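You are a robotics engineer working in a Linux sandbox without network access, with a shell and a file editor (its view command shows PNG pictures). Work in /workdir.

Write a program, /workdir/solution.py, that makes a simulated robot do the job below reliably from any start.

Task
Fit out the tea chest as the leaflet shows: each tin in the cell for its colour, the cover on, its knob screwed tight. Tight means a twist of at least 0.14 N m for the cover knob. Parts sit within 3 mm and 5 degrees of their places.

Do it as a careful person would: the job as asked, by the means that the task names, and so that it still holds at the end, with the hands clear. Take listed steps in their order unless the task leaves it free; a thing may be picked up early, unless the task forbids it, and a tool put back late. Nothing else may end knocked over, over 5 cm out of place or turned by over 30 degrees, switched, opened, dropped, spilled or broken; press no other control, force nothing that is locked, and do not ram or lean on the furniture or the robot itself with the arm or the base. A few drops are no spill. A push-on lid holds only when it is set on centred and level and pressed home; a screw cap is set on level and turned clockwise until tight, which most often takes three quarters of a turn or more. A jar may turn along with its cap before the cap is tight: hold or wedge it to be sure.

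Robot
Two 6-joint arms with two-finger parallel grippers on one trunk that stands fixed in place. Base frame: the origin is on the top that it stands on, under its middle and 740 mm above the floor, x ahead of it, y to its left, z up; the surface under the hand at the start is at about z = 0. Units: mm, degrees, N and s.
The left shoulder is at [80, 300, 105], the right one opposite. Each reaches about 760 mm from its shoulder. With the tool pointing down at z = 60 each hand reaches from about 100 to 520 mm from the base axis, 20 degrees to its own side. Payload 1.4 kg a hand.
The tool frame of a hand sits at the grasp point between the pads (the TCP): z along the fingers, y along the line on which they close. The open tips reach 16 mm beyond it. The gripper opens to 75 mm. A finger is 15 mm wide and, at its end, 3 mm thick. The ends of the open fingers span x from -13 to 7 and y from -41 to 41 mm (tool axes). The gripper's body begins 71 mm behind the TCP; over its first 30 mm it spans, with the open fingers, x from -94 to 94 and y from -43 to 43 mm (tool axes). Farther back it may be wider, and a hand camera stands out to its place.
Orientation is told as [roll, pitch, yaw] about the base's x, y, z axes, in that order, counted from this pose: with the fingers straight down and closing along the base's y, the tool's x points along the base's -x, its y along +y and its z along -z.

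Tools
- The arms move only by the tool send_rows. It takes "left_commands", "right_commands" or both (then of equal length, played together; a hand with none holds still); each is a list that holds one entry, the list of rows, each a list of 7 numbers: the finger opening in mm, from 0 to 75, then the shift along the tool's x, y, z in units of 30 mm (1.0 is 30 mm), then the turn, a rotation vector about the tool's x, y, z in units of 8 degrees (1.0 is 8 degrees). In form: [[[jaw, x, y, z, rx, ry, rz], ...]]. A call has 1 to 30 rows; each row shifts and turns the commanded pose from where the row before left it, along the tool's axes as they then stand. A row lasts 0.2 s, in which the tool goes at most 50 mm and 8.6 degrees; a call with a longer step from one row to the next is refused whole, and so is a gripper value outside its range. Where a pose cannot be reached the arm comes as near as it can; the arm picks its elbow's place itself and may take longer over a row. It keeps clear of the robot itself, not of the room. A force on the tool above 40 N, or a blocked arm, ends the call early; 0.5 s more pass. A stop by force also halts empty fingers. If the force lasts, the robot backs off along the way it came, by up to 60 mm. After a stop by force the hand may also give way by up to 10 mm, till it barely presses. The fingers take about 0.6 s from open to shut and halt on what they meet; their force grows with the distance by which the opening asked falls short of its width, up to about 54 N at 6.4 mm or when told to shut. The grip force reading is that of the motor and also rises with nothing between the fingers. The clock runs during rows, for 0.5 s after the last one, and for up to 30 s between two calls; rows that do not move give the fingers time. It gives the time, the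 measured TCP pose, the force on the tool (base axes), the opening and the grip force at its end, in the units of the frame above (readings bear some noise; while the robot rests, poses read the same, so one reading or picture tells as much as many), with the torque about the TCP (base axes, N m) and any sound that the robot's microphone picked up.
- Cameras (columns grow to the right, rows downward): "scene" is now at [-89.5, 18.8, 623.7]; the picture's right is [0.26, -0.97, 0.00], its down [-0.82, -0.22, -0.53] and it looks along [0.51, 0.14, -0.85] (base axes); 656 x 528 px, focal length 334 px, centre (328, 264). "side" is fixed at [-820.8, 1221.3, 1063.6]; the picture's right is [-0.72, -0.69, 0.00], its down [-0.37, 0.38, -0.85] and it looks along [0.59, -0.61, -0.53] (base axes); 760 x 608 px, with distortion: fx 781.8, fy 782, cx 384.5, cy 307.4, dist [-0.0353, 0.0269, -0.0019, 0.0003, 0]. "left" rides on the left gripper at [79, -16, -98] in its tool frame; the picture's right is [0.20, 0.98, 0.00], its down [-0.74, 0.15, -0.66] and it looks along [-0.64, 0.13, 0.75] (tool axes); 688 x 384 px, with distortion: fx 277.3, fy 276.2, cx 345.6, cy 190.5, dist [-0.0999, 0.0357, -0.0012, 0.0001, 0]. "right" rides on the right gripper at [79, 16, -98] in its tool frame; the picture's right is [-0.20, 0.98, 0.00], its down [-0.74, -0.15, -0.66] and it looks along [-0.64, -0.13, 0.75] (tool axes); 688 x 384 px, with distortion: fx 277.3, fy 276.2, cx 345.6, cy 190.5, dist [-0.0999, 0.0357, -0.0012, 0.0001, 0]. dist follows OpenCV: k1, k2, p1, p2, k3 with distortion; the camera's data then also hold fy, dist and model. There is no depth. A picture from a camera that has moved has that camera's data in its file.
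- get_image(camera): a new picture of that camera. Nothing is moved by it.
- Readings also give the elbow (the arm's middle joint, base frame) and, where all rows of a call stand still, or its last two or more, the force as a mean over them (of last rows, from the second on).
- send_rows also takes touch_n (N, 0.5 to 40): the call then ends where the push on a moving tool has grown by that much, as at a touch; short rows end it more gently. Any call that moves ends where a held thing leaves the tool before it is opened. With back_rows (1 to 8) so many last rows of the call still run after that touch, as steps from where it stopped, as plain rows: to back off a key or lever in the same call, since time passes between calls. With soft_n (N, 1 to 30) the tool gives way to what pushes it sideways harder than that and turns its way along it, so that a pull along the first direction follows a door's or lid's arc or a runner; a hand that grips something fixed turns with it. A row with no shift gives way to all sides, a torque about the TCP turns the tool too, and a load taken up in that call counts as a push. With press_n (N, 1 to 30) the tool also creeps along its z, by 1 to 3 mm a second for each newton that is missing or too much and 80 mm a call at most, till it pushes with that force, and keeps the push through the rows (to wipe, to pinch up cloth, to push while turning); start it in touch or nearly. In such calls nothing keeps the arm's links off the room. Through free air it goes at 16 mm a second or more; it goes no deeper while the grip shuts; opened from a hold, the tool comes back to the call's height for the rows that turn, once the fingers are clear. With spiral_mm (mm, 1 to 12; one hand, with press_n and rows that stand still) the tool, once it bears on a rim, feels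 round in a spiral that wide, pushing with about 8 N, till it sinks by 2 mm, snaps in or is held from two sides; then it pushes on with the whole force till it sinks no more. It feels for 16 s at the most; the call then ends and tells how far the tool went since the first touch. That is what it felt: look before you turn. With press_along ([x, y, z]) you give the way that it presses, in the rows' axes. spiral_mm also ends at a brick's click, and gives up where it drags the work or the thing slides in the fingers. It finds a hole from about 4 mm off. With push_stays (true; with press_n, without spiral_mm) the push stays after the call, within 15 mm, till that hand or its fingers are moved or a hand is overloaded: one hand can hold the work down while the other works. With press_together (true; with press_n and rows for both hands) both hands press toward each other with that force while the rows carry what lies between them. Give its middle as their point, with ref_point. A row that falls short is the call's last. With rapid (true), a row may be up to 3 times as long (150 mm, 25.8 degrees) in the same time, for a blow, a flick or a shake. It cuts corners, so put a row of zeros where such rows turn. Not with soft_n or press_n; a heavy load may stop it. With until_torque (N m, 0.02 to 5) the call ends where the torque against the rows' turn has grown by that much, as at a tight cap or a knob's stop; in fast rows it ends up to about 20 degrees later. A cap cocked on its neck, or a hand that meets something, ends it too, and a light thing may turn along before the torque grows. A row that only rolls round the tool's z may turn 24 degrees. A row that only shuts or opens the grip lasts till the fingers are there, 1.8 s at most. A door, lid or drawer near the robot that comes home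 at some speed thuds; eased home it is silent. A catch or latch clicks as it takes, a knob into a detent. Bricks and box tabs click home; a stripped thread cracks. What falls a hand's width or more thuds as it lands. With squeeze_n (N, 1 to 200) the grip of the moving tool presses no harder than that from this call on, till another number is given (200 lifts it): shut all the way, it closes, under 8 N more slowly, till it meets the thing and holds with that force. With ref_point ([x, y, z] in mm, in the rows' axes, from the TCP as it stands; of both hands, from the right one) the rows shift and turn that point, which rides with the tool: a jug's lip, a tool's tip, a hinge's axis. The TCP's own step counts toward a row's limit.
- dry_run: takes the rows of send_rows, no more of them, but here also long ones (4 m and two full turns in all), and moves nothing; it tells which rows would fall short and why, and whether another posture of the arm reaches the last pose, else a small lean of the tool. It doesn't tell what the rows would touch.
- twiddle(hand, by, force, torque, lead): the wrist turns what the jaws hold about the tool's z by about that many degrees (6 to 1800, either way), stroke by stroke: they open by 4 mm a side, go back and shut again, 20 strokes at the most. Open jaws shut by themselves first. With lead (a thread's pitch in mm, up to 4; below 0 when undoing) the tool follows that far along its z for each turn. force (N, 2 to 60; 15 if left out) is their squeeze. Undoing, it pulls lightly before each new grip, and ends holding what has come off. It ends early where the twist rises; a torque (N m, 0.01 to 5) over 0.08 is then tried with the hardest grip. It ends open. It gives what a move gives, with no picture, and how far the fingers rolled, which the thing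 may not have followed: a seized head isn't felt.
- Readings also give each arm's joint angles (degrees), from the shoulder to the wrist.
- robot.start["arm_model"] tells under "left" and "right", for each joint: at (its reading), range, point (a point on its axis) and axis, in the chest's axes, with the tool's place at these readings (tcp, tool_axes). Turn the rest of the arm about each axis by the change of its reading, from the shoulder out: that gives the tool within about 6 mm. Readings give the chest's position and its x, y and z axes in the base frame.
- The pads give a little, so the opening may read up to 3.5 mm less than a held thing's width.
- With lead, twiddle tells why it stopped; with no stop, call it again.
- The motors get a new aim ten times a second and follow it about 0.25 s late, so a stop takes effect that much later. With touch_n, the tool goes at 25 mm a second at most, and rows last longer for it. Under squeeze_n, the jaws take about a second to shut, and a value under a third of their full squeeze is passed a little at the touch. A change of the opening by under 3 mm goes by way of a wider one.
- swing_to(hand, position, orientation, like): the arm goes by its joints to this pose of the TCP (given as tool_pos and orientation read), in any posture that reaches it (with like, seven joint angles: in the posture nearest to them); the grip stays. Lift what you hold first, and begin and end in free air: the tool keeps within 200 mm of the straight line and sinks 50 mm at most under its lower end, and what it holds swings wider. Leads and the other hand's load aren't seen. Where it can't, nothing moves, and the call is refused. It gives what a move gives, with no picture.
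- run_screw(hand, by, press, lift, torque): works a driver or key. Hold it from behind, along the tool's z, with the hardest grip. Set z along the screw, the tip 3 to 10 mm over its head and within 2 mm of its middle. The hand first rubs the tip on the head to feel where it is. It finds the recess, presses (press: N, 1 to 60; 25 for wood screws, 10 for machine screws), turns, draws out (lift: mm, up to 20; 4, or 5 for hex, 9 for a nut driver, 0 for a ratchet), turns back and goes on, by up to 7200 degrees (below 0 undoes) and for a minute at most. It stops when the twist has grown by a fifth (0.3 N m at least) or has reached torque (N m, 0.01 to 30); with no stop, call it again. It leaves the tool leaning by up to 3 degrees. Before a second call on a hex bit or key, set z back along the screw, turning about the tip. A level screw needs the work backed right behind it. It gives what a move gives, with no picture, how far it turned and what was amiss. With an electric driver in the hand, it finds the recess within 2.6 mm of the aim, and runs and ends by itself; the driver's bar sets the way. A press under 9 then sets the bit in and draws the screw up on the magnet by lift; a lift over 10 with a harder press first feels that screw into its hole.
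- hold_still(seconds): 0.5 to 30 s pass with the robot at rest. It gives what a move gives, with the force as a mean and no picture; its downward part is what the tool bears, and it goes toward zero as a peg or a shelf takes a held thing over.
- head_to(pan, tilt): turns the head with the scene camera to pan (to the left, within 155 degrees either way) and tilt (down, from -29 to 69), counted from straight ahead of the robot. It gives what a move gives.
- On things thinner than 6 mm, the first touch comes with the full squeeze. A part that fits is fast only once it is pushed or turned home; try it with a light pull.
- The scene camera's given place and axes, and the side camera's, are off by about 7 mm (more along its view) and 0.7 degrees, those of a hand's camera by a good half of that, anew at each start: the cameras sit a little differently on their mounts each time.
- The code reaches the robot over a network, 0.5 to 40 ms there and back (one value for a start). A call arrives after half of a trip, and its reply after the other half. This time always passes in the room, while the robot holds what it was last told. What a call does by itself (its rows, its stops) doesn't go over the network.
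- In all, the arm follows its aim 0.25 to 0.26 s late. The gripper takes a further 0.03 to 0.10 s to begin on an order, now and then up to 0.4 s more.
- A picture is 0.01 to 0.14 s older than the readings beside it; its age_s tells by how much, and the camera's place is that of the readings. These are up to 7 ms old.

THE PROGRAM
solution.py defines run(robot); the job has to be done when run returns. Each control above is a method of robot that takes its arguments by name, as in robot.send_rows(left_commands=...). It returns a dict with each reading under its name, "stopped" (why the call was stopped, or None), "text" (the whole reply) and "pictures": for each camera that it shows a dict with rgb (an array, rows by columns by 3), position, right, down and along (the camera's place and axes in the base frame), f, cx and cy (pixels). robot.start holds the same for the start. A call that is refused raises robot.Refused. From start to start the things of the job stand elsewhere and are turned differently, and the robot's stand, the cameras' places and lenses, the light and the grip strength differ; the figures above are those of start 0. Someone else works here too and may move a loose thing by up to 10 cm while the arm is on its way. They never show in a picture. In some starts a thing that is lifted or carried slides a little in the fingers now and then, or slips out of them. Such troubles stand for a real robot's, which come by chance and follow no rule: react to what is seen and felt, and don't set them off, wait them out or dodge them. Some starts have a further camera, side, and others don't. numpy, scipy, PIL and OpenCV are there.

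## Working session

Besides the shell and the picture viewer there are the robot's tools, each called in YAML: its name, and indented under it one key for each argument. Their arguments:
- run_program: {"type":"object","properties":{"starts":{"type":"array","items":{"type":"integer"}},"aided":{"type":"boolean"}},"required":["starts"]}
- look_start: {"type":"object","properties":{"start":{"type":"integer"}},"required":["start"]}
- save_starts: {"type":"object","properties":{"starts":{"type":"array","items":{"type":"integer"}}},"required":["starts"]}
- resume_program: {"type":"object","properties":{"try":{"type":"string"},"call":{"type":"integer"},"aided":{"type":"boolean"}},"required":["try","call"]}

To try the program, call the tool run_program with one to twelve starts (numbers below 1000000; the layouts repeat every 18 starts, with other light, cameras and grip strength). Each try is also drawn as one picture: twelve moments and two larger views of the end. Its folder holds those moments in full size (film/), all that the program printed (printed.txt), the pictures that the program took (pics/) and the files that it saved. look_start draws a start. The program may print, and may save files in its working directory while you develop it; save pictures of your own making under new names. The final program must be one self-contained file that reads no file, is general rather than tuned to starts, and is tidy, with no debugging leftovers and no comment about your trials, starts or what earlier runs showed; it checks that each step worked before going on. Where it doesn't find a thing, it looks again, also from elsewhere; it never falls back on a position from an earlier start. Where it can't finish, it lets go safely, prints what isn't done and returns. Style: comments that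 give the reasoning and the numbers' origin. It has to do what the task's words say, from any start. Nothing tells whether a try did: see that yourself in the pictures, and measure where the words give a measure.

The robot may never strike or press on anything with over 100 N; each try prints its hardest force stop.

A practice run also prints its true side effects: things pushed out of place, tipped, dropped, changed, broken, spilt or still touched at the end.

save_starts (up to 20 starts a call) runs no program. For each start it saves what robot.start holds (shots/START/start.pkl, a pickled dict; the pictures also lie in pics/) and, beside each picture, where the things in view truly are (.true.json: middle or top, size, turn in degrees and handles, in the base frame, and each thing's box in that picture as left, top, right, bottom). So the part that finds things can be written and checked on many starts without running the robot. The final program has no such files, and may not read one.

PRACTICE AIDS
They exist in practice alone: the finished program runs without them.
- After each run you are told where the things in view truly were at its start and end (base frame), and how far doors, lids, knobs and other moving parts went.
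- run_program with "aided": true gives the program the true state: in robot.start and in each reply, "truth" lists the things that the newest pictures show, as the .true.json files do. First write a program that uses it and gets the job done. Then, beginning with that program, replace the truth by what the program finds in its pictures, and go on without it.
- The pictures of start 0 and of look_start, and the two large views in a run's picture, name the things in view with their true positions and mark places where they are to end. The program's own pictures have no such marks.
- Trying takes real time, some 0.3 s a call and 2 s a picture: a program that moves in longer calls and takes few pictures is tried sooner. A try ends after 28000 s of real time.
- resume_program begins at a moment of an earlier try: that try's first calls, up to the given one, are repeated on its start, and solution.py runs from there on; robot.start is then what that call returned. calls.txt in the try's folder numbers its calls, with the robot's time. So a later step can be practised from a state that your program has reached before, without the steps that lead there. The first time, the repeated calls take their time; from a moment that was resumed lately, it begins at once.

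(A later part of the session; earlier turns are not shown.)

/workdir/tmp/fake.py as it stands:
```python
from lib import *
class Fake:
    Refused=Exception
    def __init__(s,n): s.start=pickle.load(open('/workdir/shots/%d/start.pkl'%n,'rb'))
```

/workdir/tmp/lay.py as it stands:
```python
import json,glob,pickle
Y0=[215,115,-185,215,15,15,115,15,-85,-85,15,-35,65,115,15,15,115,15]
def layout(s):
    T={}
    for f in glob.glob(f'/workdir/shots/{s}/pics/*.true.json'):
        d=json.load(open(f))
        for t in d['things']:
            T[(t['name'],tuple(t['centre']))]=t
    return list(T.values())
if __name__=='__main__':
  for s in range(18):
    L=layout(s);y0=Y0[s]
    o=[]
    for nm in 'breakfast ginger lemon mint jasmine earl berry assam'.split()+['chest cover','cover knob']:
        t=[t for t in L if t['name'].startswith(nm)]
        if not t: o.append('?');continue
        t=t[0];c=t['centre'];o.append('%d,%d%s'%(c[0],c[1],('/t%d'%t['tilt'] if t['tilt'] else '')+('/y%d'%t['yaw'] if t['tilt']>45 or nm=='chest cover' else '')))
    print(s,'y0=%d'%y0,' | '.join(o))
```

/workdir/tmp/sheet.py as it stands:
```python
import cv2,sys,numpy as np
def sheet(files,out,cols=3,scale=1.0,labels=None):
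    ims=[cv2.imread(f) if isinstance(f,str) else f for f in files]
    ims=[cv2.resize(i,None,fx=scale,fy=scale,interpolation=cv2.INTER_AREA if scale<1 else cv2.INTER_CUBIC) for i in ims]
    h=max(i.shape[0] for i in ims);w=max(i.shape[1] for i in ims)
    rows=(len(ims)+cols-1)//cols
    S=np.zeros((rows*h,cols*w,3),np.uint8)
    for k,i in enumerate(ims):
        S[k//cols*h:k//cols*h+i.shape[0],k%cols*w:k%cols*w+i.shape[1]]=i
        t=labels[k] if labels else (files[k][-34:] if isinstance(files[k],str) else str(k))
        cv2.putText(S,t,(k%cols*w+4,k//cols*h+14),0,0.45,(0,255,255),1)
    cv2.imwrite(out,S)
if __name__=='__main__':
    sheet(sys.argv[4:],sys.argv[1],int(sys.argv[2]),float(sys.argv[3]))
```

```bash
cd /workdir && cat src/30_vision.py
```

```text
# ---------------------------------------------------------------- measuring in pictures

# What a mark of a model looks like in a picture.
OUTLINE, DARK_INSIDE, LIGHT_INSIDE, CREASE, LIGHT_LINE, DARK_LINE, ANY_LINE = range(7)


def marks(points, tangents, outward, kind):
    """Marks are rows of ten numbers: a point, its edge's direction, the way out, the kind."""
    rows = np.empty((len(points), 10))
    rows[:, :3], rows[:, 3:6], rows[:, 6:9], rows[:, 9] = points, tangents, outward, kind
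    return rows


def line_marks(a, b, outward, kind, gap=5.0):
    a, b = np.array(a, float), np.array(b, float)
    count = max(2, int(length(b - a) / gap))
    return marks(a + np.outer((np.arange(count) + 0.5) / count, b - a), unit(b - a), outward, kind)


def ring_marks(middle, radius, kind, count):
    spokes = circle(count)
    return marks(middle + radius * spokes, spokes[:, [1, 0, 2]] * [-1, 1, 0], spokes, kind)


def box_marks(box, eye, kind=OUTLINE, gap=5.0):
    """The outline of a box as an eye sees it."""
    eye = eye - box.middle
    rows = [np.empty((0, 10))]
    for along, one, other in ((X, Y, Z), (Y, Z, X), (Z, X, Y)):
        for a, b in itertools.product((one, -one), (other, -other)):
            sees_a, sees_b = (eye @ n > abs(box.half @ n) for n in (a, b))
            if sees_a != sees_b:
                middle, reach = box.middle + (a + b) * box.half, along * box.half
                rows.append(line_marks(middle - reach, middle + reach, a + b, kind, gap))
    return np.vstack(rows)


def turned_marks(profile, eye, gap):
    """The outline of a turned shape, whose profile lists (radius, z) from foot to top."""
    corners = np.array([(0, profile[0][1]), *profile, (0, profile[-1][1])], float)
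    normals = unit(np.diff(corners, axis=0)[:, ::-1] * [1, -1]) + [1e-9, 0]
    # Each face of the profile is in view up to this angle on either side of the eye.
    cosines = corners[:-1, 0] - normals[:, 1] / normals[:, 0] * (eye[2] - corners[:-1, 1])
    spreads = np.degrees(np.arccos(np.clip(cosines / (length(eye[:2]) + 1e-9), -1, 1)))
    rows = []
    for ends in (heading(eye) + spreads, heading(eye) - spreads):
        for face, (radius, z) in enumerate(profile, 1):
            arc = ends[face - 1:face + 1]
            spokes = circle(round(math.radians(np.ptp(arc)) * radius / gap), *arc)
            out, up = normals[face - 1] + normals[face]
            rows.append(marks(radius * spokes + z * Z, spokes[:, [1, 0, 2]] * [-1, 1, 0],
                              out * spokes + up * Z, OUTLINE))
            if 0 < spreads[face] < 180 and corners[face + 1, 1] - z > gap:
                spoke = circle(1, ends[face], ends[face])[0]
                a, b = corners[face:face + 2] @ [spoke, Z]
                rows.append(line_marks(a, b, normals[face] @ [spoke, Z], OUTLINE, gap))
    rows = np.vstack(rows)
    # A mark with more of the shape before or behind it is no outline.
    rays = rows[:, :3] + np.linspace(-30, 30, 21)[:, None, None] * unit(rows[:, :3] - eye)
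    radii = np.interp(rays[..., 2], corners[1:-1, 1], corners[1:-1, 0], 0, 0)
    return rows[(length(rays[..., :2]) > radii - 0.3).all(0)]


def sample(image, pixels):
    """An image's values at pixel places of any array shape."""
    flat = np.clip(pixels, -1e4, 1e4).astype(np.float32).reshape(-1, 2)
    count = len(flat)
    grid = np.resize(flat, (count // 1024 + 1, 1024, 2))  # remap wants a picture-like map
    values = cv2.remap(image, grid, None, cv2.INTER_LINEAR, borderMode=cv2.BORDER_REPLICATE)
    return values.reshape(-1, *image.shape[2:])[:count].reshape(pixels.shape[:-1] + image.shape[2:])


class View:
    """A picture with its lens and the best known pose of its camera."""

    def __init__(self, picture, pose=None):
        self.pose = self.stated_pose(picture) if pose is None else pose
        self.focal = np.array([picture["f"], picture.get("fy", picture["f"])])
        self.centre = np.array([picture["cx"], picture["cy"]]) - 0.5  # to pixel middles
        self.lens = np.array(picture.get("dist", np.zeros(5)), float)
        self.size = np.array(picture["rgb"].shape[1::-1])
        self.raw = np.array(picture["rgb"], np.uint8)  # dozens of views are kept, so as bytes
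        self.gains = self.white_balance()
        self.matches = {}
        self.screens = []  # the robot's own parts, which may stand in the way

    @staticmethod
    def stated_pose(picture):
        axes = np.array([picture["right"], picture["down"], picture["along"]], float).T
        return frame(picture["position"], spin(spin_of(axes)))

    def white_balance(self):
        """Gains that take out the colour cast. The board and the worktop are grey and white, and
        they make up most of the brighter half of what is seen of the work area."""
        rgb = self.raw.astype(np.float32)
        ground = np.mgrid[60:560:12, -560:620:12, 0:1].reshape(3, -1).T
        seen = sample(rgb, self.project(ground[self.shows(ground)]))
        if len(seen) < 30:
            seen = rgb[::8, ::8].reshape(-1, 3)
        seen = seen[seen.min(1) >= np.percentile(seen.min(1), 60)]
        return 0.65 / np.maximum(np.median(seen, 0), 25)

    @property
    def rgb(self):
        return cv2.transform(self.raw.astype(np.float32), np.diag(self.gains))

    @property
    def hsv(self):
        return cv2.cvtColor(cv2.GaussianBlur(self.rgb, (0, 0), 0.8), cv2.COLOR_RGB2HSV)

    @property
    def eye(self):
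        return self.pose[:3, 3]

    def grain(self):
        """Each pixel's edge as a vector at twice its angle, so that both sides of a line
        add up and clutter cancels. Its length goes from 0 (plain) to 1 (a clear edge)."""
        logs = cv2.GaussianBlur(np.log(self.rgb + 0.08), (0, 0), 0.8)
        across, down = np.gradient(logs, axis=(1, 0))
        doubled = np.dstack([(across ** 2 - down ** 2).sum(2), 2 * (across * down).sum(2)])
        return cv2.GaussianBlur(doubled / (length(doubled)[..., None] + 0.015 ** 2), (0, 0), 1.2)

    def project(self, points):
        local = (np.asarray(points, float) - self.eye) @ self.pose[:3, :3]
        depth = np.maximum(local[..., 2], 1e-3)
        x, y = np.clip(local[..., 0] / depth, -9, 9), np.clip(local[..., 1] / depth, -9, 9)
        k1, k2, p1, p2, k3 = self.lens
        square = np.minimum(x * x + y * y, 3)  # the lens formula folds back outside the picture
        gain = 1 + square * (k1 + square * (k2 + square * k3))
        return self.centre + self.focal * np.stack(
            [x * gain + 2 * p1 * x * y + p2 * (square + 2 * x * x),
             y * gain + p1 * (square + 2 * y * y) + 2 * p2 * x * y], -1)

    def on_level(self, pixels, height):
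        """Where the rays through pixels meet a level plane (far away if they never do)."""
        plain = (np.asarray(pixels, float).reshape(-1, 1, 2) - self.centre) / self.focal
        plain = cv2.undistortPoints(plain, np.eye(3), self.lens).reshape(-1, 2)
        rays = np.c_[plain, np.ones(len(plain))] @ self.pose[:3, :3].T
        return self.eye + rays * ((height - self.eye[2]) / np.minimum(rays[:, 2], -1e-3))[:, None]

    def shows(self, points, others=(), grow=2.0):
        """Which points lie in the picture and behind none of the other things."""
        pixels = self.project(points)
        seen = ((pixels > 4) & (pixels < self.size - 5)).all(-1)
        for other in others:
            seen &= ~other.hides(self.eye, points, grow)
        return seen

    def unscreened(self):
        """For every eighth pixel, whether it sees past the robot to the worktop."""
        pixels = np.mgrid[:self.size[0]:8, :self.size[1]:8].T
        seen = self.shows(self.on_level(pixels, 30), self.screens, 0)
        return seen.reshape(pixels.shape[:2]).astype(np.float32)

    def sharpness(self, points):
        """The pixels to a mm at points near the worktop; 0 where they are out of sight."""
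        pixels = self.project(points)
        border = np.clip(np.minimum(pixels, self.size - pixels).min(-1) / 30, 0, 1)
        return (self.focal[0] / length(points - self.eye) * border
                * sample(self.unscreened, pixels / 8))


class Trace:
    """A thing's marks in one view, with the picture's profile across each of them."""

    STEP = 0.5  # px between the samples of a profile

    def __init__(self, view, thing, pose, others, reach):
        rows = thing.facing_marks(carry(inverse(pose), view.eye))
        seen = view.shows(carry(pose, rows[:, :3]), [*others, *view.screens])
        rows, self.exposed = rows[seen], seen.sum() / max(len(seen), 1)
        self.points, self.kinds = rows[:, :3], rows[:, 9].astype(int)

        def drift(ways):
            return (view.project(carry(pose, self.points + 0.01 * ways)) - self.pixels) / 0.01

        self.pixels = view.project(carry(pose, self.points))
        normals = unit(drift(rows[:, 3:6])[:, ::-1] * [1, -1])
        self.normals = normals * np.sign((normals * drift(rows[:, 6:9])).sum(1) + 1e-9)[:, None]
        # How many pixels each mark moves outward for each mm and degree of the pose.
        ways = [X, Y, Z] + [np.radians(np.cross(axis, self.points)) for axis in (X, Y, Z)]
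        self.slopes = np.stack([(drift(way) * self.normals).sum(1) for way in ways], 1)
        self.offsets = np.arange(-round(reach) - 4, round(reach) + 4.1, self.STEP)
        self.rate(view, thing)

    def rate(self, view, thing):
        """Scores each place on each profile from 0 to 1 for how well it fits the mark's kind."""
        places = self.pixels[:, None] + self.offsets[:, None] * self.normals[:, None]
        aside = self.normals[:, None, ::-1] * [1, -1]
        colours = sample(view.rgb, np.array([places - aside, places, places + aside])).mean(0)
        # A camera blurs light, not grey values, so edges are placed with gamma 2.2 undone.
        edge = length(gaussian_filter1d(colours ** 2.2, 1.6, 1, order=1))
        logs = np.log(colours + 0.08)
        step = gaussian_filter1d(logs, 1.6, 1, order=1) / self.STEP
        bend = gaussian_filter1d(logs - logs.mean(1, keepdims=True), 2.2, 1, order=2) / self.STEP ** 2
        like = sample(thing.likeness(view), places)
        inside, outside = np.roll(like, 5, 1), np.roll(like, -5, 1)
        slant = 0.5 * length(step)  # the shoulder of a step is no line
        strengths = np.array([length(step) * (0.3 + 0.7 * inside) * (1 - thing.distinct * outside),
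                              1.7 * step.mean(2), -1.7 * step.mean(2), length(step),
                              -1.7 * bend.mean(2) - slant, 1.7 * bend.mean(2) - slant,
                              length(bend) - slant])
        each = np.arange(len(self.kinds))
        self.strength = np.maximum(strengths[self.kinds, each], 0)
        self.strength[:, :6] = self.strength[:, -6:] = 0
        # A change of 3 % a pixel is about three times the cameras' grain.
        self.score = self.strength ** 2 / (self.strength ** 2 + 0.03 ** 2)
        self.sharp = np.where((self.kinds < LIGHT_LINE)[:, None], edge, length(bend))
        self.rising = np.tanh(8 * step.mean(2)) * (self.kinds < LIGHT_LINE)[:, None]

    def support(self, changes, slack):
        """The summed score of the marks for each of many changes of the pose."""
        score = self.score * np.sqrt(self.strength / (maximum_filter1d(self.strength, 9, 1) + 1e-6))
        score = gaussian_filter1d(maximum_filter1d(score, 1 + 2 * int(slack), 1), slack, 1)
        at = np.rint((changes @ self.slopes.T - self.offsets[0]) / self.STEP).astype(int)
        return score[np.arange(len(score)), np.clip(at, 0, len(self.offsets) - 1)].sum(1)

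    def peaks(self, width):
        """For each mark: the offset of its best edge nearby, its score, and its sense."""
        each = np.arange(len(self.kinds))
        at = (self.strength * np.exp(-0.5 * (self.offsets / width) ** 2)).argmax(1)
        score, rising = self.score[each, at], self.rising[each, at]
        around = np.clip(at, 4, len(self.offsets) - 5)[:, None] + np.arange(-3, 4)
        at = around[each, self.sharp[each[:, None], around].argmax(1)]
        low, top, high = (self.sharp[each, at + k] for k in (-1, 0, 1))
        between = np.clip((high - low) / (2 * np.maximum(2 * top - low - high, 1e-9)), -0.5, 0.5)
        return self.offsets[at] + between * self.STEP, score, rising


class Fit:
    """A thing's pose, fitted to its edges in some views.

    doubt: how far off the first guess may be (one sigma, in the thing's own axes).
    Afterwards, spread is the covariance of the pose, exposed tells which part of the marks
    is in view, count how many were found where the pose puts them, and share which part of
    those in view that is. lines tells how many marks on printed lines were found beyond
    half of them; that is what tells a tin's top from its foot.
    """

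    NOISE = 0.5  # px; thrice the scatter of a mark, as neighbouring marks err together

    def __init__(self, thing, views, guess, doubt, others=()):
        self.thing, self.views, self.others = thing, views, others
        self.guess, self.doubt = guess, np.array(doubt, float)
        self.pose = guess
        self.count = self.share = self.lines = self.exposed = 0
        self.spread = np.diag(self.doubt ** 2)
        for scale in (1.0, 0.3):
            self.search(scale)
        for width in (2.0, 1.5, 1.2):
            self.polish(width)
        sketch(self)  #DEV

    def traces(self, reach):
        traces = [Trace(view, self.thing, self.pose, self.others, reach) for view in self.views]
        return [trace for trace in traces if len(trace.kinds)]

    def search(self, scale):
        """Tries many poses at once and closes in on the best, so stray edges don't mislead."""
        slopes = [trace.slopes for trace in self.traces(1)]
        if not slopes:
            return
        slopes = np.vstack(slopes)
        traces = self.traces(np.clip(2.5 * scale * length(slopes * self.doubt).max(), 3, 45))
        so_far = change_between(self.guess, self.pose)
        dice = np.random.default_rng(0)
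        changes = dice.normal(size=(2500, 6)) * self.doubt * scale * 1.2
        for _ in range(6):
            slack = np.clip((changes @ slopes.T).std(0).mean() / 2.5, 1, 6)
            worth = sum(trace.support(changes, slack) for trace in traces)
            worth -= 0.004 * len(slopes) * (((so_far + changes) / self.doubt) ** 2).sum(1)
            best = changes[np.argsort(-worth)[:25]]
            scatter = dice.normal(size=(700, 25)) @ (best - best.mean(0)) / 5
            changes = np.vstack([best, best[dice.integers(10, size=700)] + 0.7 * scatter])
        self.pose = nudged(self.pose, best[0])

    def polish(self, width):
        """Robust least squares. A seventh unknown takes up how far light bleeds into dark."""
        traces = self.traces(4)
        if not traces:
            return
        offsets, scores, rising = np.hstack([trace.peaks(width) for trace in traces])
        slopes = np.c_[np.vstack([trace.slopes for trace in traces]), rising]
        firmness = 1 / np.r_[self.doubt, 0.15] ** 2
        so_far = np.r_[change_between(self.guess, self.pose), 0]
        change = np.zeros(7)
        for _ in range(6):
            misses = offsets - slopes @ change
            weights = scores / (1 + (misses / (0.7 * width)) ** 2) ** 2 / self.NOISE ** 2
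            spread = np.linalg.inv(slopes.T * weights @ slopes + np.diag(firmness))
            change = spread @ (slopes.T @ (weights * offsets) - firmness * so_far)
        self.pose, self.spread = nudged(self.pose, change), spread[:6, :6]
        found = (np.abs(misses) < 1.2) & (scores > 0.4)
        self.count, self.share = int(found.sum()), float(found.mean())
        self.lines = (found - 0.5) @ (np.hstack([trace.kinds for trace in traces]) == ANY_LINE)
        self.exposed = max(trace.exposed for trace in traces)

    def colour(self):
        """From 0 to 1: how well the thing's colour shows."""
        probes = carry(self.pose, self.thing.probes)
        likes = np.hstack([self.thing.probe(view, probes)[view.shows(probes, [*self.others, *view.screens])]
                           for view in self.views])
        return min(1, likes.mean() / 0.7) if len(likes) else 0.7

    @property
    def shape(self):
        """From 0 to 1: how well its edges show."""
        return self.share * min(1, self.exposed / 0.4)

    @property
    def merit(self):
        return self.shape * self.colour


def promise(thing, view, points):
    """How much there is of both a thing's colour and of edges about some points."""
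    blur = min(20, 14 * view.focal[0] / np.median(length(points - view.eye)))
    return sample(np.sqrt(cv2.blur(length(view.grain), (int(3.5 * blur),) * 2).clip(0, 0.2))
                  * cv2.GaussianBlur(thing.likeness(view), (0, 0), blur / 3), view.project(points))


def resemblance(thing, view, rest, places):
    """How well a thing's edges and colour match a view, for places that lie close together."""
    pose = frame(places.mean(0)) @ rest
    rows = thing.facing_marks(carry(inverse(pose), view.eye))
    rows = rows[::1 + len(rows) // 60]
    x, y = unit(view.project(carry(pose, rows[:, :3] + 0.1 * rows[:, 3:6]))
                - view.project(carry(pose, rows[:, :3]))).T
    grain = sample(view.grain, view.project(places[:, None] + carry(rest, rows[:, :3])))
    return ((grain * np.c_[y * y - x * x, -2 * x * y]).sum((1, 2)) / max(len(rows), 1)
            * thing.probe(view, places[:, None] + carry(rest, thing.probes)).mean(1))


def guesses_for(thing, views, rests, places, others=()):
    """The likeliest few poses of a thing that rests at one of many places, clear of others.
    Views count by their sharpness, and a place that few of them show counts for less."""
    middle = carry(rests[0], thing.probes).mean(0)
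    for other in others:
        places = places[other.distance(places + middle) > 12]
    middles = places + middle
    weights = np.array([view.sharpness(middles) for view in views])
    hope = sum(weight * promise(thing, view, middles) for weight, view in zip(weights, views))
    hope = hope / (weights.sum(0) + 0.5)
    numbers = np.floor(places[:, :2] / 80) @ [1, 100]  # within a tile, the thing looks alike
    tiles = sorted((np.flatnonzero(numbers == number) for number in np.unique(numbers[hope > 0.01])),
                   key=lambda tile: -hope[tile].max())
    found = []
    for tile in tiles[:thing.TILES]:
        tile = tile[hope[tile] > 0.4 * hope[tile].max()]
        group, weight = places[tile], weights[:, tile]
        best = [k for k in np.argsort(-weight.sum(1))[:6] if weight[k].any()]
        # Views disagree by some millimetres, so a place also profits from its neighbours.
        gaps, neighbours = KDTree(group).query(group, range(1, min(len(group), 13) + 1))
        for rest in rests:
            worth = sum(weight[k] * (resemblance(thing, views[k], rest, group)[neighbours]
                                     * np.exp(-(gaps / 10) ** 2)).max(1) for k in best)
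            worth = worth / (weight[best].sum(0) + 0.5)
            found.append((worth.max(), frame(group[worth.argmax()]) @ rest))
    found.sort(key=lambda entry: -entry[0])
    poses = []
    for worth, pose in found:
        if len(poses) == 5 or worth < 0.5 * found[0][0] and poses:
            break
        if not (any(thing.is_near(pose, other, 15, 25) for other in poses)
                or any(thing.clashes(pose, other) for other in others)):
            poses.append(pose)
    return poses


def borne_out(thing, views, guess, doubt, others):
    """Fits a guess in each of its four best views. Gives their joint merit and the pose."""
    points = carry(guess, thing.probes)
    weights = np.array([(view.sharpness(points) * view.shows(points, others)).mean() for view in views])
    best = [k for k in np.argsort(-weights)[:4] if weights[k] > 0.1]
    fits = [Fit(thing, [views[k]], guess, doubt, others) for k in best]
    shapes = weights[best] * [fit.shape * (1 + 0.005 * fit.lines) for fit in fits]
    if not shapes.any():
        return 0.0, guess
    change = np.average([change_between(guess, fit.pose) for fit in fits], 0, shapes ** 3)
    colour = np.mean(sorted(fit.colour for fit in fits)[-2:])  # in some views a glare bleaches it
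    note('  borne', thing.name, guess[:3, 3].round(), round(angle_between(guess[:3, 2], Z)), np.array(best), weights[best], shapes / weights[best], np.array([fit.colour for fit in fits]), '-> %.2f' % (colour * shapes.sum() / (weights[best].sum() + 0.3)))  #DEV
    return colour * shapes.sum() / (weights[best].sum() + 0.3), nudged(guess, change)
```

```bash
cd /workdir && cat ed.py; awk '/^.2(6[0-9]|7[0-9]|8[0-9]|9[0-9]) |^.30[0-9] /' runs/033_start22/log.txt | cut -c1-170 | head -60; grep -A3 -B8 "fingers don't get round" runs/033_start42/log.txt | cut -c1-220;  grep -A2 -B8 "held thing left" runs/033_start39/log.txt | cut -c1-220
```

```text
"""tiny edit helper: sub(file, old, new) / cut(file, start, end, new)"""
def _p(f):
    import glob
    return glob.glob('/workdir/src/%s*'%f)[0]
def sub(f,old,new,n=1):
    t=open(_p(f)).read();assert t.count(old)>=1 and (n==0 or t.count(old)==n),(f,t.count(old),old[:60]);open(_p(f),'w').write(t.replace(old,new))
def cut(f,start,end,new):
    t=open(_p(f)).read();assert t.count(start)==1,(f,t.count(start),start);a=t.index(start);b=t.index(end,a+1) if end else len(t);open(_p(f),'w').write(t[:a]+new+t[b:])
def add(f,new): open(_p(f),'a').write(new)
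[264 365] refit short divider 3 [10.5 -0.1 -0.2 -1.5  0.1 -0.5] 71 merit 0.68 share 0.68 exposed 1.00 lines 0 [0.68]
[267 367] refit short divider 3 [-0.8 -0.5  0.  -0.6 -0.3  0.3] 67 merit 0.63 share 0.64 exposed 1.00 lines 0 [0.64]
[268 369] settled 0 [-1.38  0.96 -0.69] [ 0.09  0.14 -0.22]
[269 370] at hold [ 0.8  0.3 -0.4  0.1  0.   0.1] 28.0
[270 372] gripped 3.1 [ 0.  -1.4  0.2  0.4  0.  -0.1]
[271 373] CHECKPOINT held short divider 3 real 398 cpu 74 mem 378
[276 380] load short divider 3 [ -8.5    0.35 -18.41  -0.01  -5.61   0.12] 17 0.59 [1.83 0.33 3.49 0.25 2.36 0.19] w 3.1
[276 380] chest [ 1.42  1.16 -0.82  0.19 -0.09  0.23] 245 0.89 [0.07 0.06 0.06 0.05 0.07 0.04]
[277 382] settled 0 [-1.19 -0.05  0.85] [-0.28 -0.15  0.16]
[277 382]    state [-13.2  -0.1  43.1   0.4  64.7] F [-2.   2.7  1.5]
[279 383] settled 1 [-0.31 -0.59  0.93] [ 0.03  0.   -0.21]
[279 383]    state [-10.3  -0.6  30.1  -1.   52.9] F [-1.4  2.3  0.5]
[280 385]    state [ 2.5  0.3 30.1  0.2 53.2] F [-2.7  0.8  0.2]
[281 386]    state [ 4.   3.4 30.3  3.6 53.2] F [ 0.8 -2.2 -1.2]
[282 387]    state [ 6.5 -3.4 29.7 -2.9 52.3] F [-0.1  2.4  0.8]
[283 389]    state [ 3.6  3.3 30.9  3.1 54. ] F [-0.4 -3.9 -1.2]
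[284 390]    state [ 3.7  6.6 31.2  6.4 54.4] F [ 0.8 -2.9 -1.2]
[285 391]    state [ 5.7 -7.2 30.1 -7.1 52.9] F [-0.8  4.   0.8]
[286 393]    state [ 4.3  6.8 31.   6.9 53.9] F [ 0.5 -2.8 -0.5]
[287 394]    state [ 4.   9.9 30.6 10.1 53.5] F [ 0.9 -2.3 -0.8]
[288 395]    state [ 5.6 -9.9 30.1 -9.7 52.9] F [-1.5  3.4  1.4]
[289 397]    state [ 4.4  9.6 30.6  9.7 53.6] F [ 1.9 -4.4 -1.5]
[289 397] SETBACK the short divider 3 doesn't find its groove [([325.0, -50.0, 98.0], 180.0, 17), ([338.0, 70.0, 37.0], -180.0, 0), ([338.0, 15.0, 37.0], 0.0, 0)]
[290 398] CHECKPOINT recover real 416 cpu 74 mem 378
[292 399] load short divider 3 [-1.68 -0.98  5.61 -0.31 -3.82 -0.11] 19 0.83 [1.51 0.26 1.74 0.27 1.98 0.18] w 3.1
[292 399] plan short divider 3 1 inf
[292 399] SETBACK no hold brings the short divider 3 to its place [([325.0, -51.0, 143.0], -180.0, 18), ([338.0, 70.0, 37.0], -180.0, 0), ([338.0, 15.0, 37.0], 0.0, 0)]
[292 399] CHECKPOINT recover real 418 cpu 75 mem 378
[294 400] load short divider 3 [-2.92  0.09  3.18  0.11 -1.2   0.02] 17 1.00 [1.59 0.26 1.76 0.29 1.96 0.19] w 3.1
[294 400] plan short divider 3 1 inf
[294 400] SETBACK no hold brings the short divider 3 to its place [([325.0, -51.0, 143.0], -180.0, 18), ([338.0, 70.0, 37.0], -180.0, 0), ([338.0, 15.0, 37.0], 0.0, 0)]
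[294 400] CHECKPOINT recover real 419 cpu 75 mem 378
[297 407] settled 0 [ 0.26 -0.07 -0.71] [-0.15 -0.12  0.2 ]
[444 643]    tin [0.13 0.21 0.12]
[449 647] chest [-0.21 -0.63 -1.54  0.2  -0.05  0.02] 95 0.90 [0.13 0.08 0.16 0.09 0.09 0.07]
[449 647] refit mint tin [ 0.8 -0.3  0.5 -0.2  0.3  0. ] 90 merit 0.95 share 0.95 exposed 0.71 lines 23 [0.95]
[449 647] CHECKPOINT mint tin real 633 cpu 124 mem 378
[449 647] plan jasmine tin 61 9.5 left home tilt 35 [ 2.  0. 26.] [49. 40. 66. 39. 93.  9.] [ 29. -19. 134.  36. 107.  32.]
[454 656] refit jasmine tin [-2.4 -1.8 -1.2  0.7  0.5 -0. ] 102 merit 0.86 share 0.86 exposed 0.89 lines 23 [0.87 0.86 0.85 0.8 ]
[455 658] settled 0 [ 0.29  1.44 -2.99] [-0.04  0.22  0.06]
[456 660] at hold [ 4.7 -1.1  4.4 -0.   0.3  0.2] 70.0
[456 660] SETBACK the fingers don't get round the jasmine tin [([420.0, -113.0, 43.0], -119.0, 0)]
[457 661] CHECKPOINT recover real 646 cpu 129 mem 378
[457 661] plan jasmine tin 60 12.7 right home tilt 40 [ 5.  0. 26.] [ 34.   6. 117.  18. 108.  21.] [ 67.  38.  68.  32. 104.  17.]
[463 674] refit jasmine tin [ 2.   0.1  1.1 -0.3 -0.2 -0. ] 102 merit 0.94 share 0.94 exposed 0.83 lines 24 [0.93 0.94 0.9  0.89]
[602 865] refit cover [-0.5 -1.   0.7 -0.5  0.1 -0. ] 40 merit 0.43 share 0.74 exposed 0.23 lines 0 [0.74]
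[602 865] CHECKPOINT cover real 1008 cpu 325 mem 372
[602 865] plan knob 19 4.6 left home tilt 10 [-2.  0. 16.] [-29.  15. 110.  59.  81.  72.] [  31.   -2.  107.   74.  100. -110.]
[607 874] refit knob [-1.2  0.6  0.9  0.3 -0.1  0. ] 57 merit 0.92 share 0.92 exposed 1.00 lines 0 [0.92 0.92 0.97 0.48]
[608 876] settled 0 [0.14 0.3  1.65] [-0.12 -0.37  0.27]
[609 877] at hold [ 0.6  0.3 -0.   0.  -0.1  0.2] 56.0
[610 878] gripped 28.3 [-0.2 -0.1  0.9 -0.1  0.2 -0.1]
[611 880] CHECKPOINT held knob real 1020 cpu 329 mem 372
[612 881] REPLY send_rows stopped in row 1 (left hand): the held thing left the tool; the commanded pose is now the measured one {'stopped in row 1 (left hand)': 'the held thing left the tool; the commanded pose is now t
[612 881] SETBACK the knob isn't where it was expected [([353.0, 388.0, 24.0], 137.0, 0)]
[614 884] CHECKPOINT recover real 1023 cpu 329 mem 372
```

```bash
cd /workdir && cat tmp/off.py && C=2 S=1.3 ./pv 033_start22 276 292 294 264
```

```text
from lib import *
import glob
from sheet import sheet
from lay import layout
from fake import Fake
class A(Arm):
    def __init__(s,side,joints,opening,values):
        s.side,s.joints,s.opening,s.lean=side,joints,opening,np.zeros(6);s.calibration=Calibration(side);s.calibration.values=values
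def load(run,n,values=None):
    run=glob.glob('/workdir/runs/%s*'%run)[0]
    d=pickle.load(open('%s/v%03d.pkl'%(run,n),'rb'));N=sorted(int(f.split('/v')[-1][:-4]) for f in glob.glob(run+'/v*.pkl'));f=sorted(glob.glob(run+'/pics/*.png'),key=lambda f:int(f.split('/')[-1].split('_')[0]))[N.index(n)-len(N)]
    d['picture']['rgb']=cv2.imread(f)[...,::-1].copy()
    arms=[A(*a) for a in d['arms']]
    if values and 'side' in d:
        c=Calibration(d['side']);c.values=values[d['side']];d['tool']=c.tool(d['joints'],d['lean']);d['pose']=d['tool']@c.mount()
    v=View(d['picture'],d['pose']);v.d=d;v.arms=arms;v.n=n
    v.screens=[Hand(d['side'],d['opening'],d['tool'])]+arms[d['side']>0].body() if 'side' in d else arms[0].body()+arms[1].body()
    return v
def numbers(run): return sorted(int(f.split('/v')[-1][:-4]) for f in glob.glob('/workdir/runs/%s*/v*.pkl'%run))
def img(v,s=2,g=.6): return cv2.resize((np.clip(v.rgb[...,::-1]*1.2,0,1)**g*255).astype(np.uint8),None,fx=s,fy=s,interpolation=cv2.INTER_CUBIC)
def dots(im,v,P,s=2,c=(0,255,0),r=1):
    for p in v.project(P): cv2.circle(im,tuple(int(x) for x in np.clip(((p+.5)*s-.5)*16,-1e6,1e6)),int(16*r),c,-1,cv2.LINE_AA,4)
def rect(v,o,a,b,ra,rb,s=4,grid=10,g=.5):
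    A_,B_=np.meshgrid(np.arange(ra[0],ra[1],1/s),np.arange(rb[0],rb[1],1/s))
    im=sample(img(v,4,g),(v.project(o+A_[...,None]*a+B_[...,None]*b)+.5)*4-.5).copy()
    for x in range(-200,200,grid):
        for y in range(-200,200,grid):
            cv2.circle(im,(int((x-ra[0])*s),int((y-rb[0])*s)),2 if x==0 or y==0 else 1,(0,0,255) if x%(5*grid)==0 or y%(5*grid)==0 else (0,200,0),-1)
    return im
def bench(run,label='cal'):
    f=sorted(glob.glob('/workdir/runs/%s*/ck_*_%s.pk'%(run,label)))[-1]
    job=restored(Fake(int(run.split('start')[1])%18),open(f,'rb').read());return job,DEV['calls']
def true_of(s,part,job):
    from lay import Y0
    key={'cover':'chest cover','knob':'cover knob'}.get(part.name,part.name.split()[0])
    L=[l for l in layout(s%18) if l['name'].startswith(key)]
    kit=job.board.pose
    return [(carry(kit,np.array(l['centre'])-[338,Y0[s%18],48*(part.name=='cover')]),l['tilt'],l['yaw']) for l in L]
```

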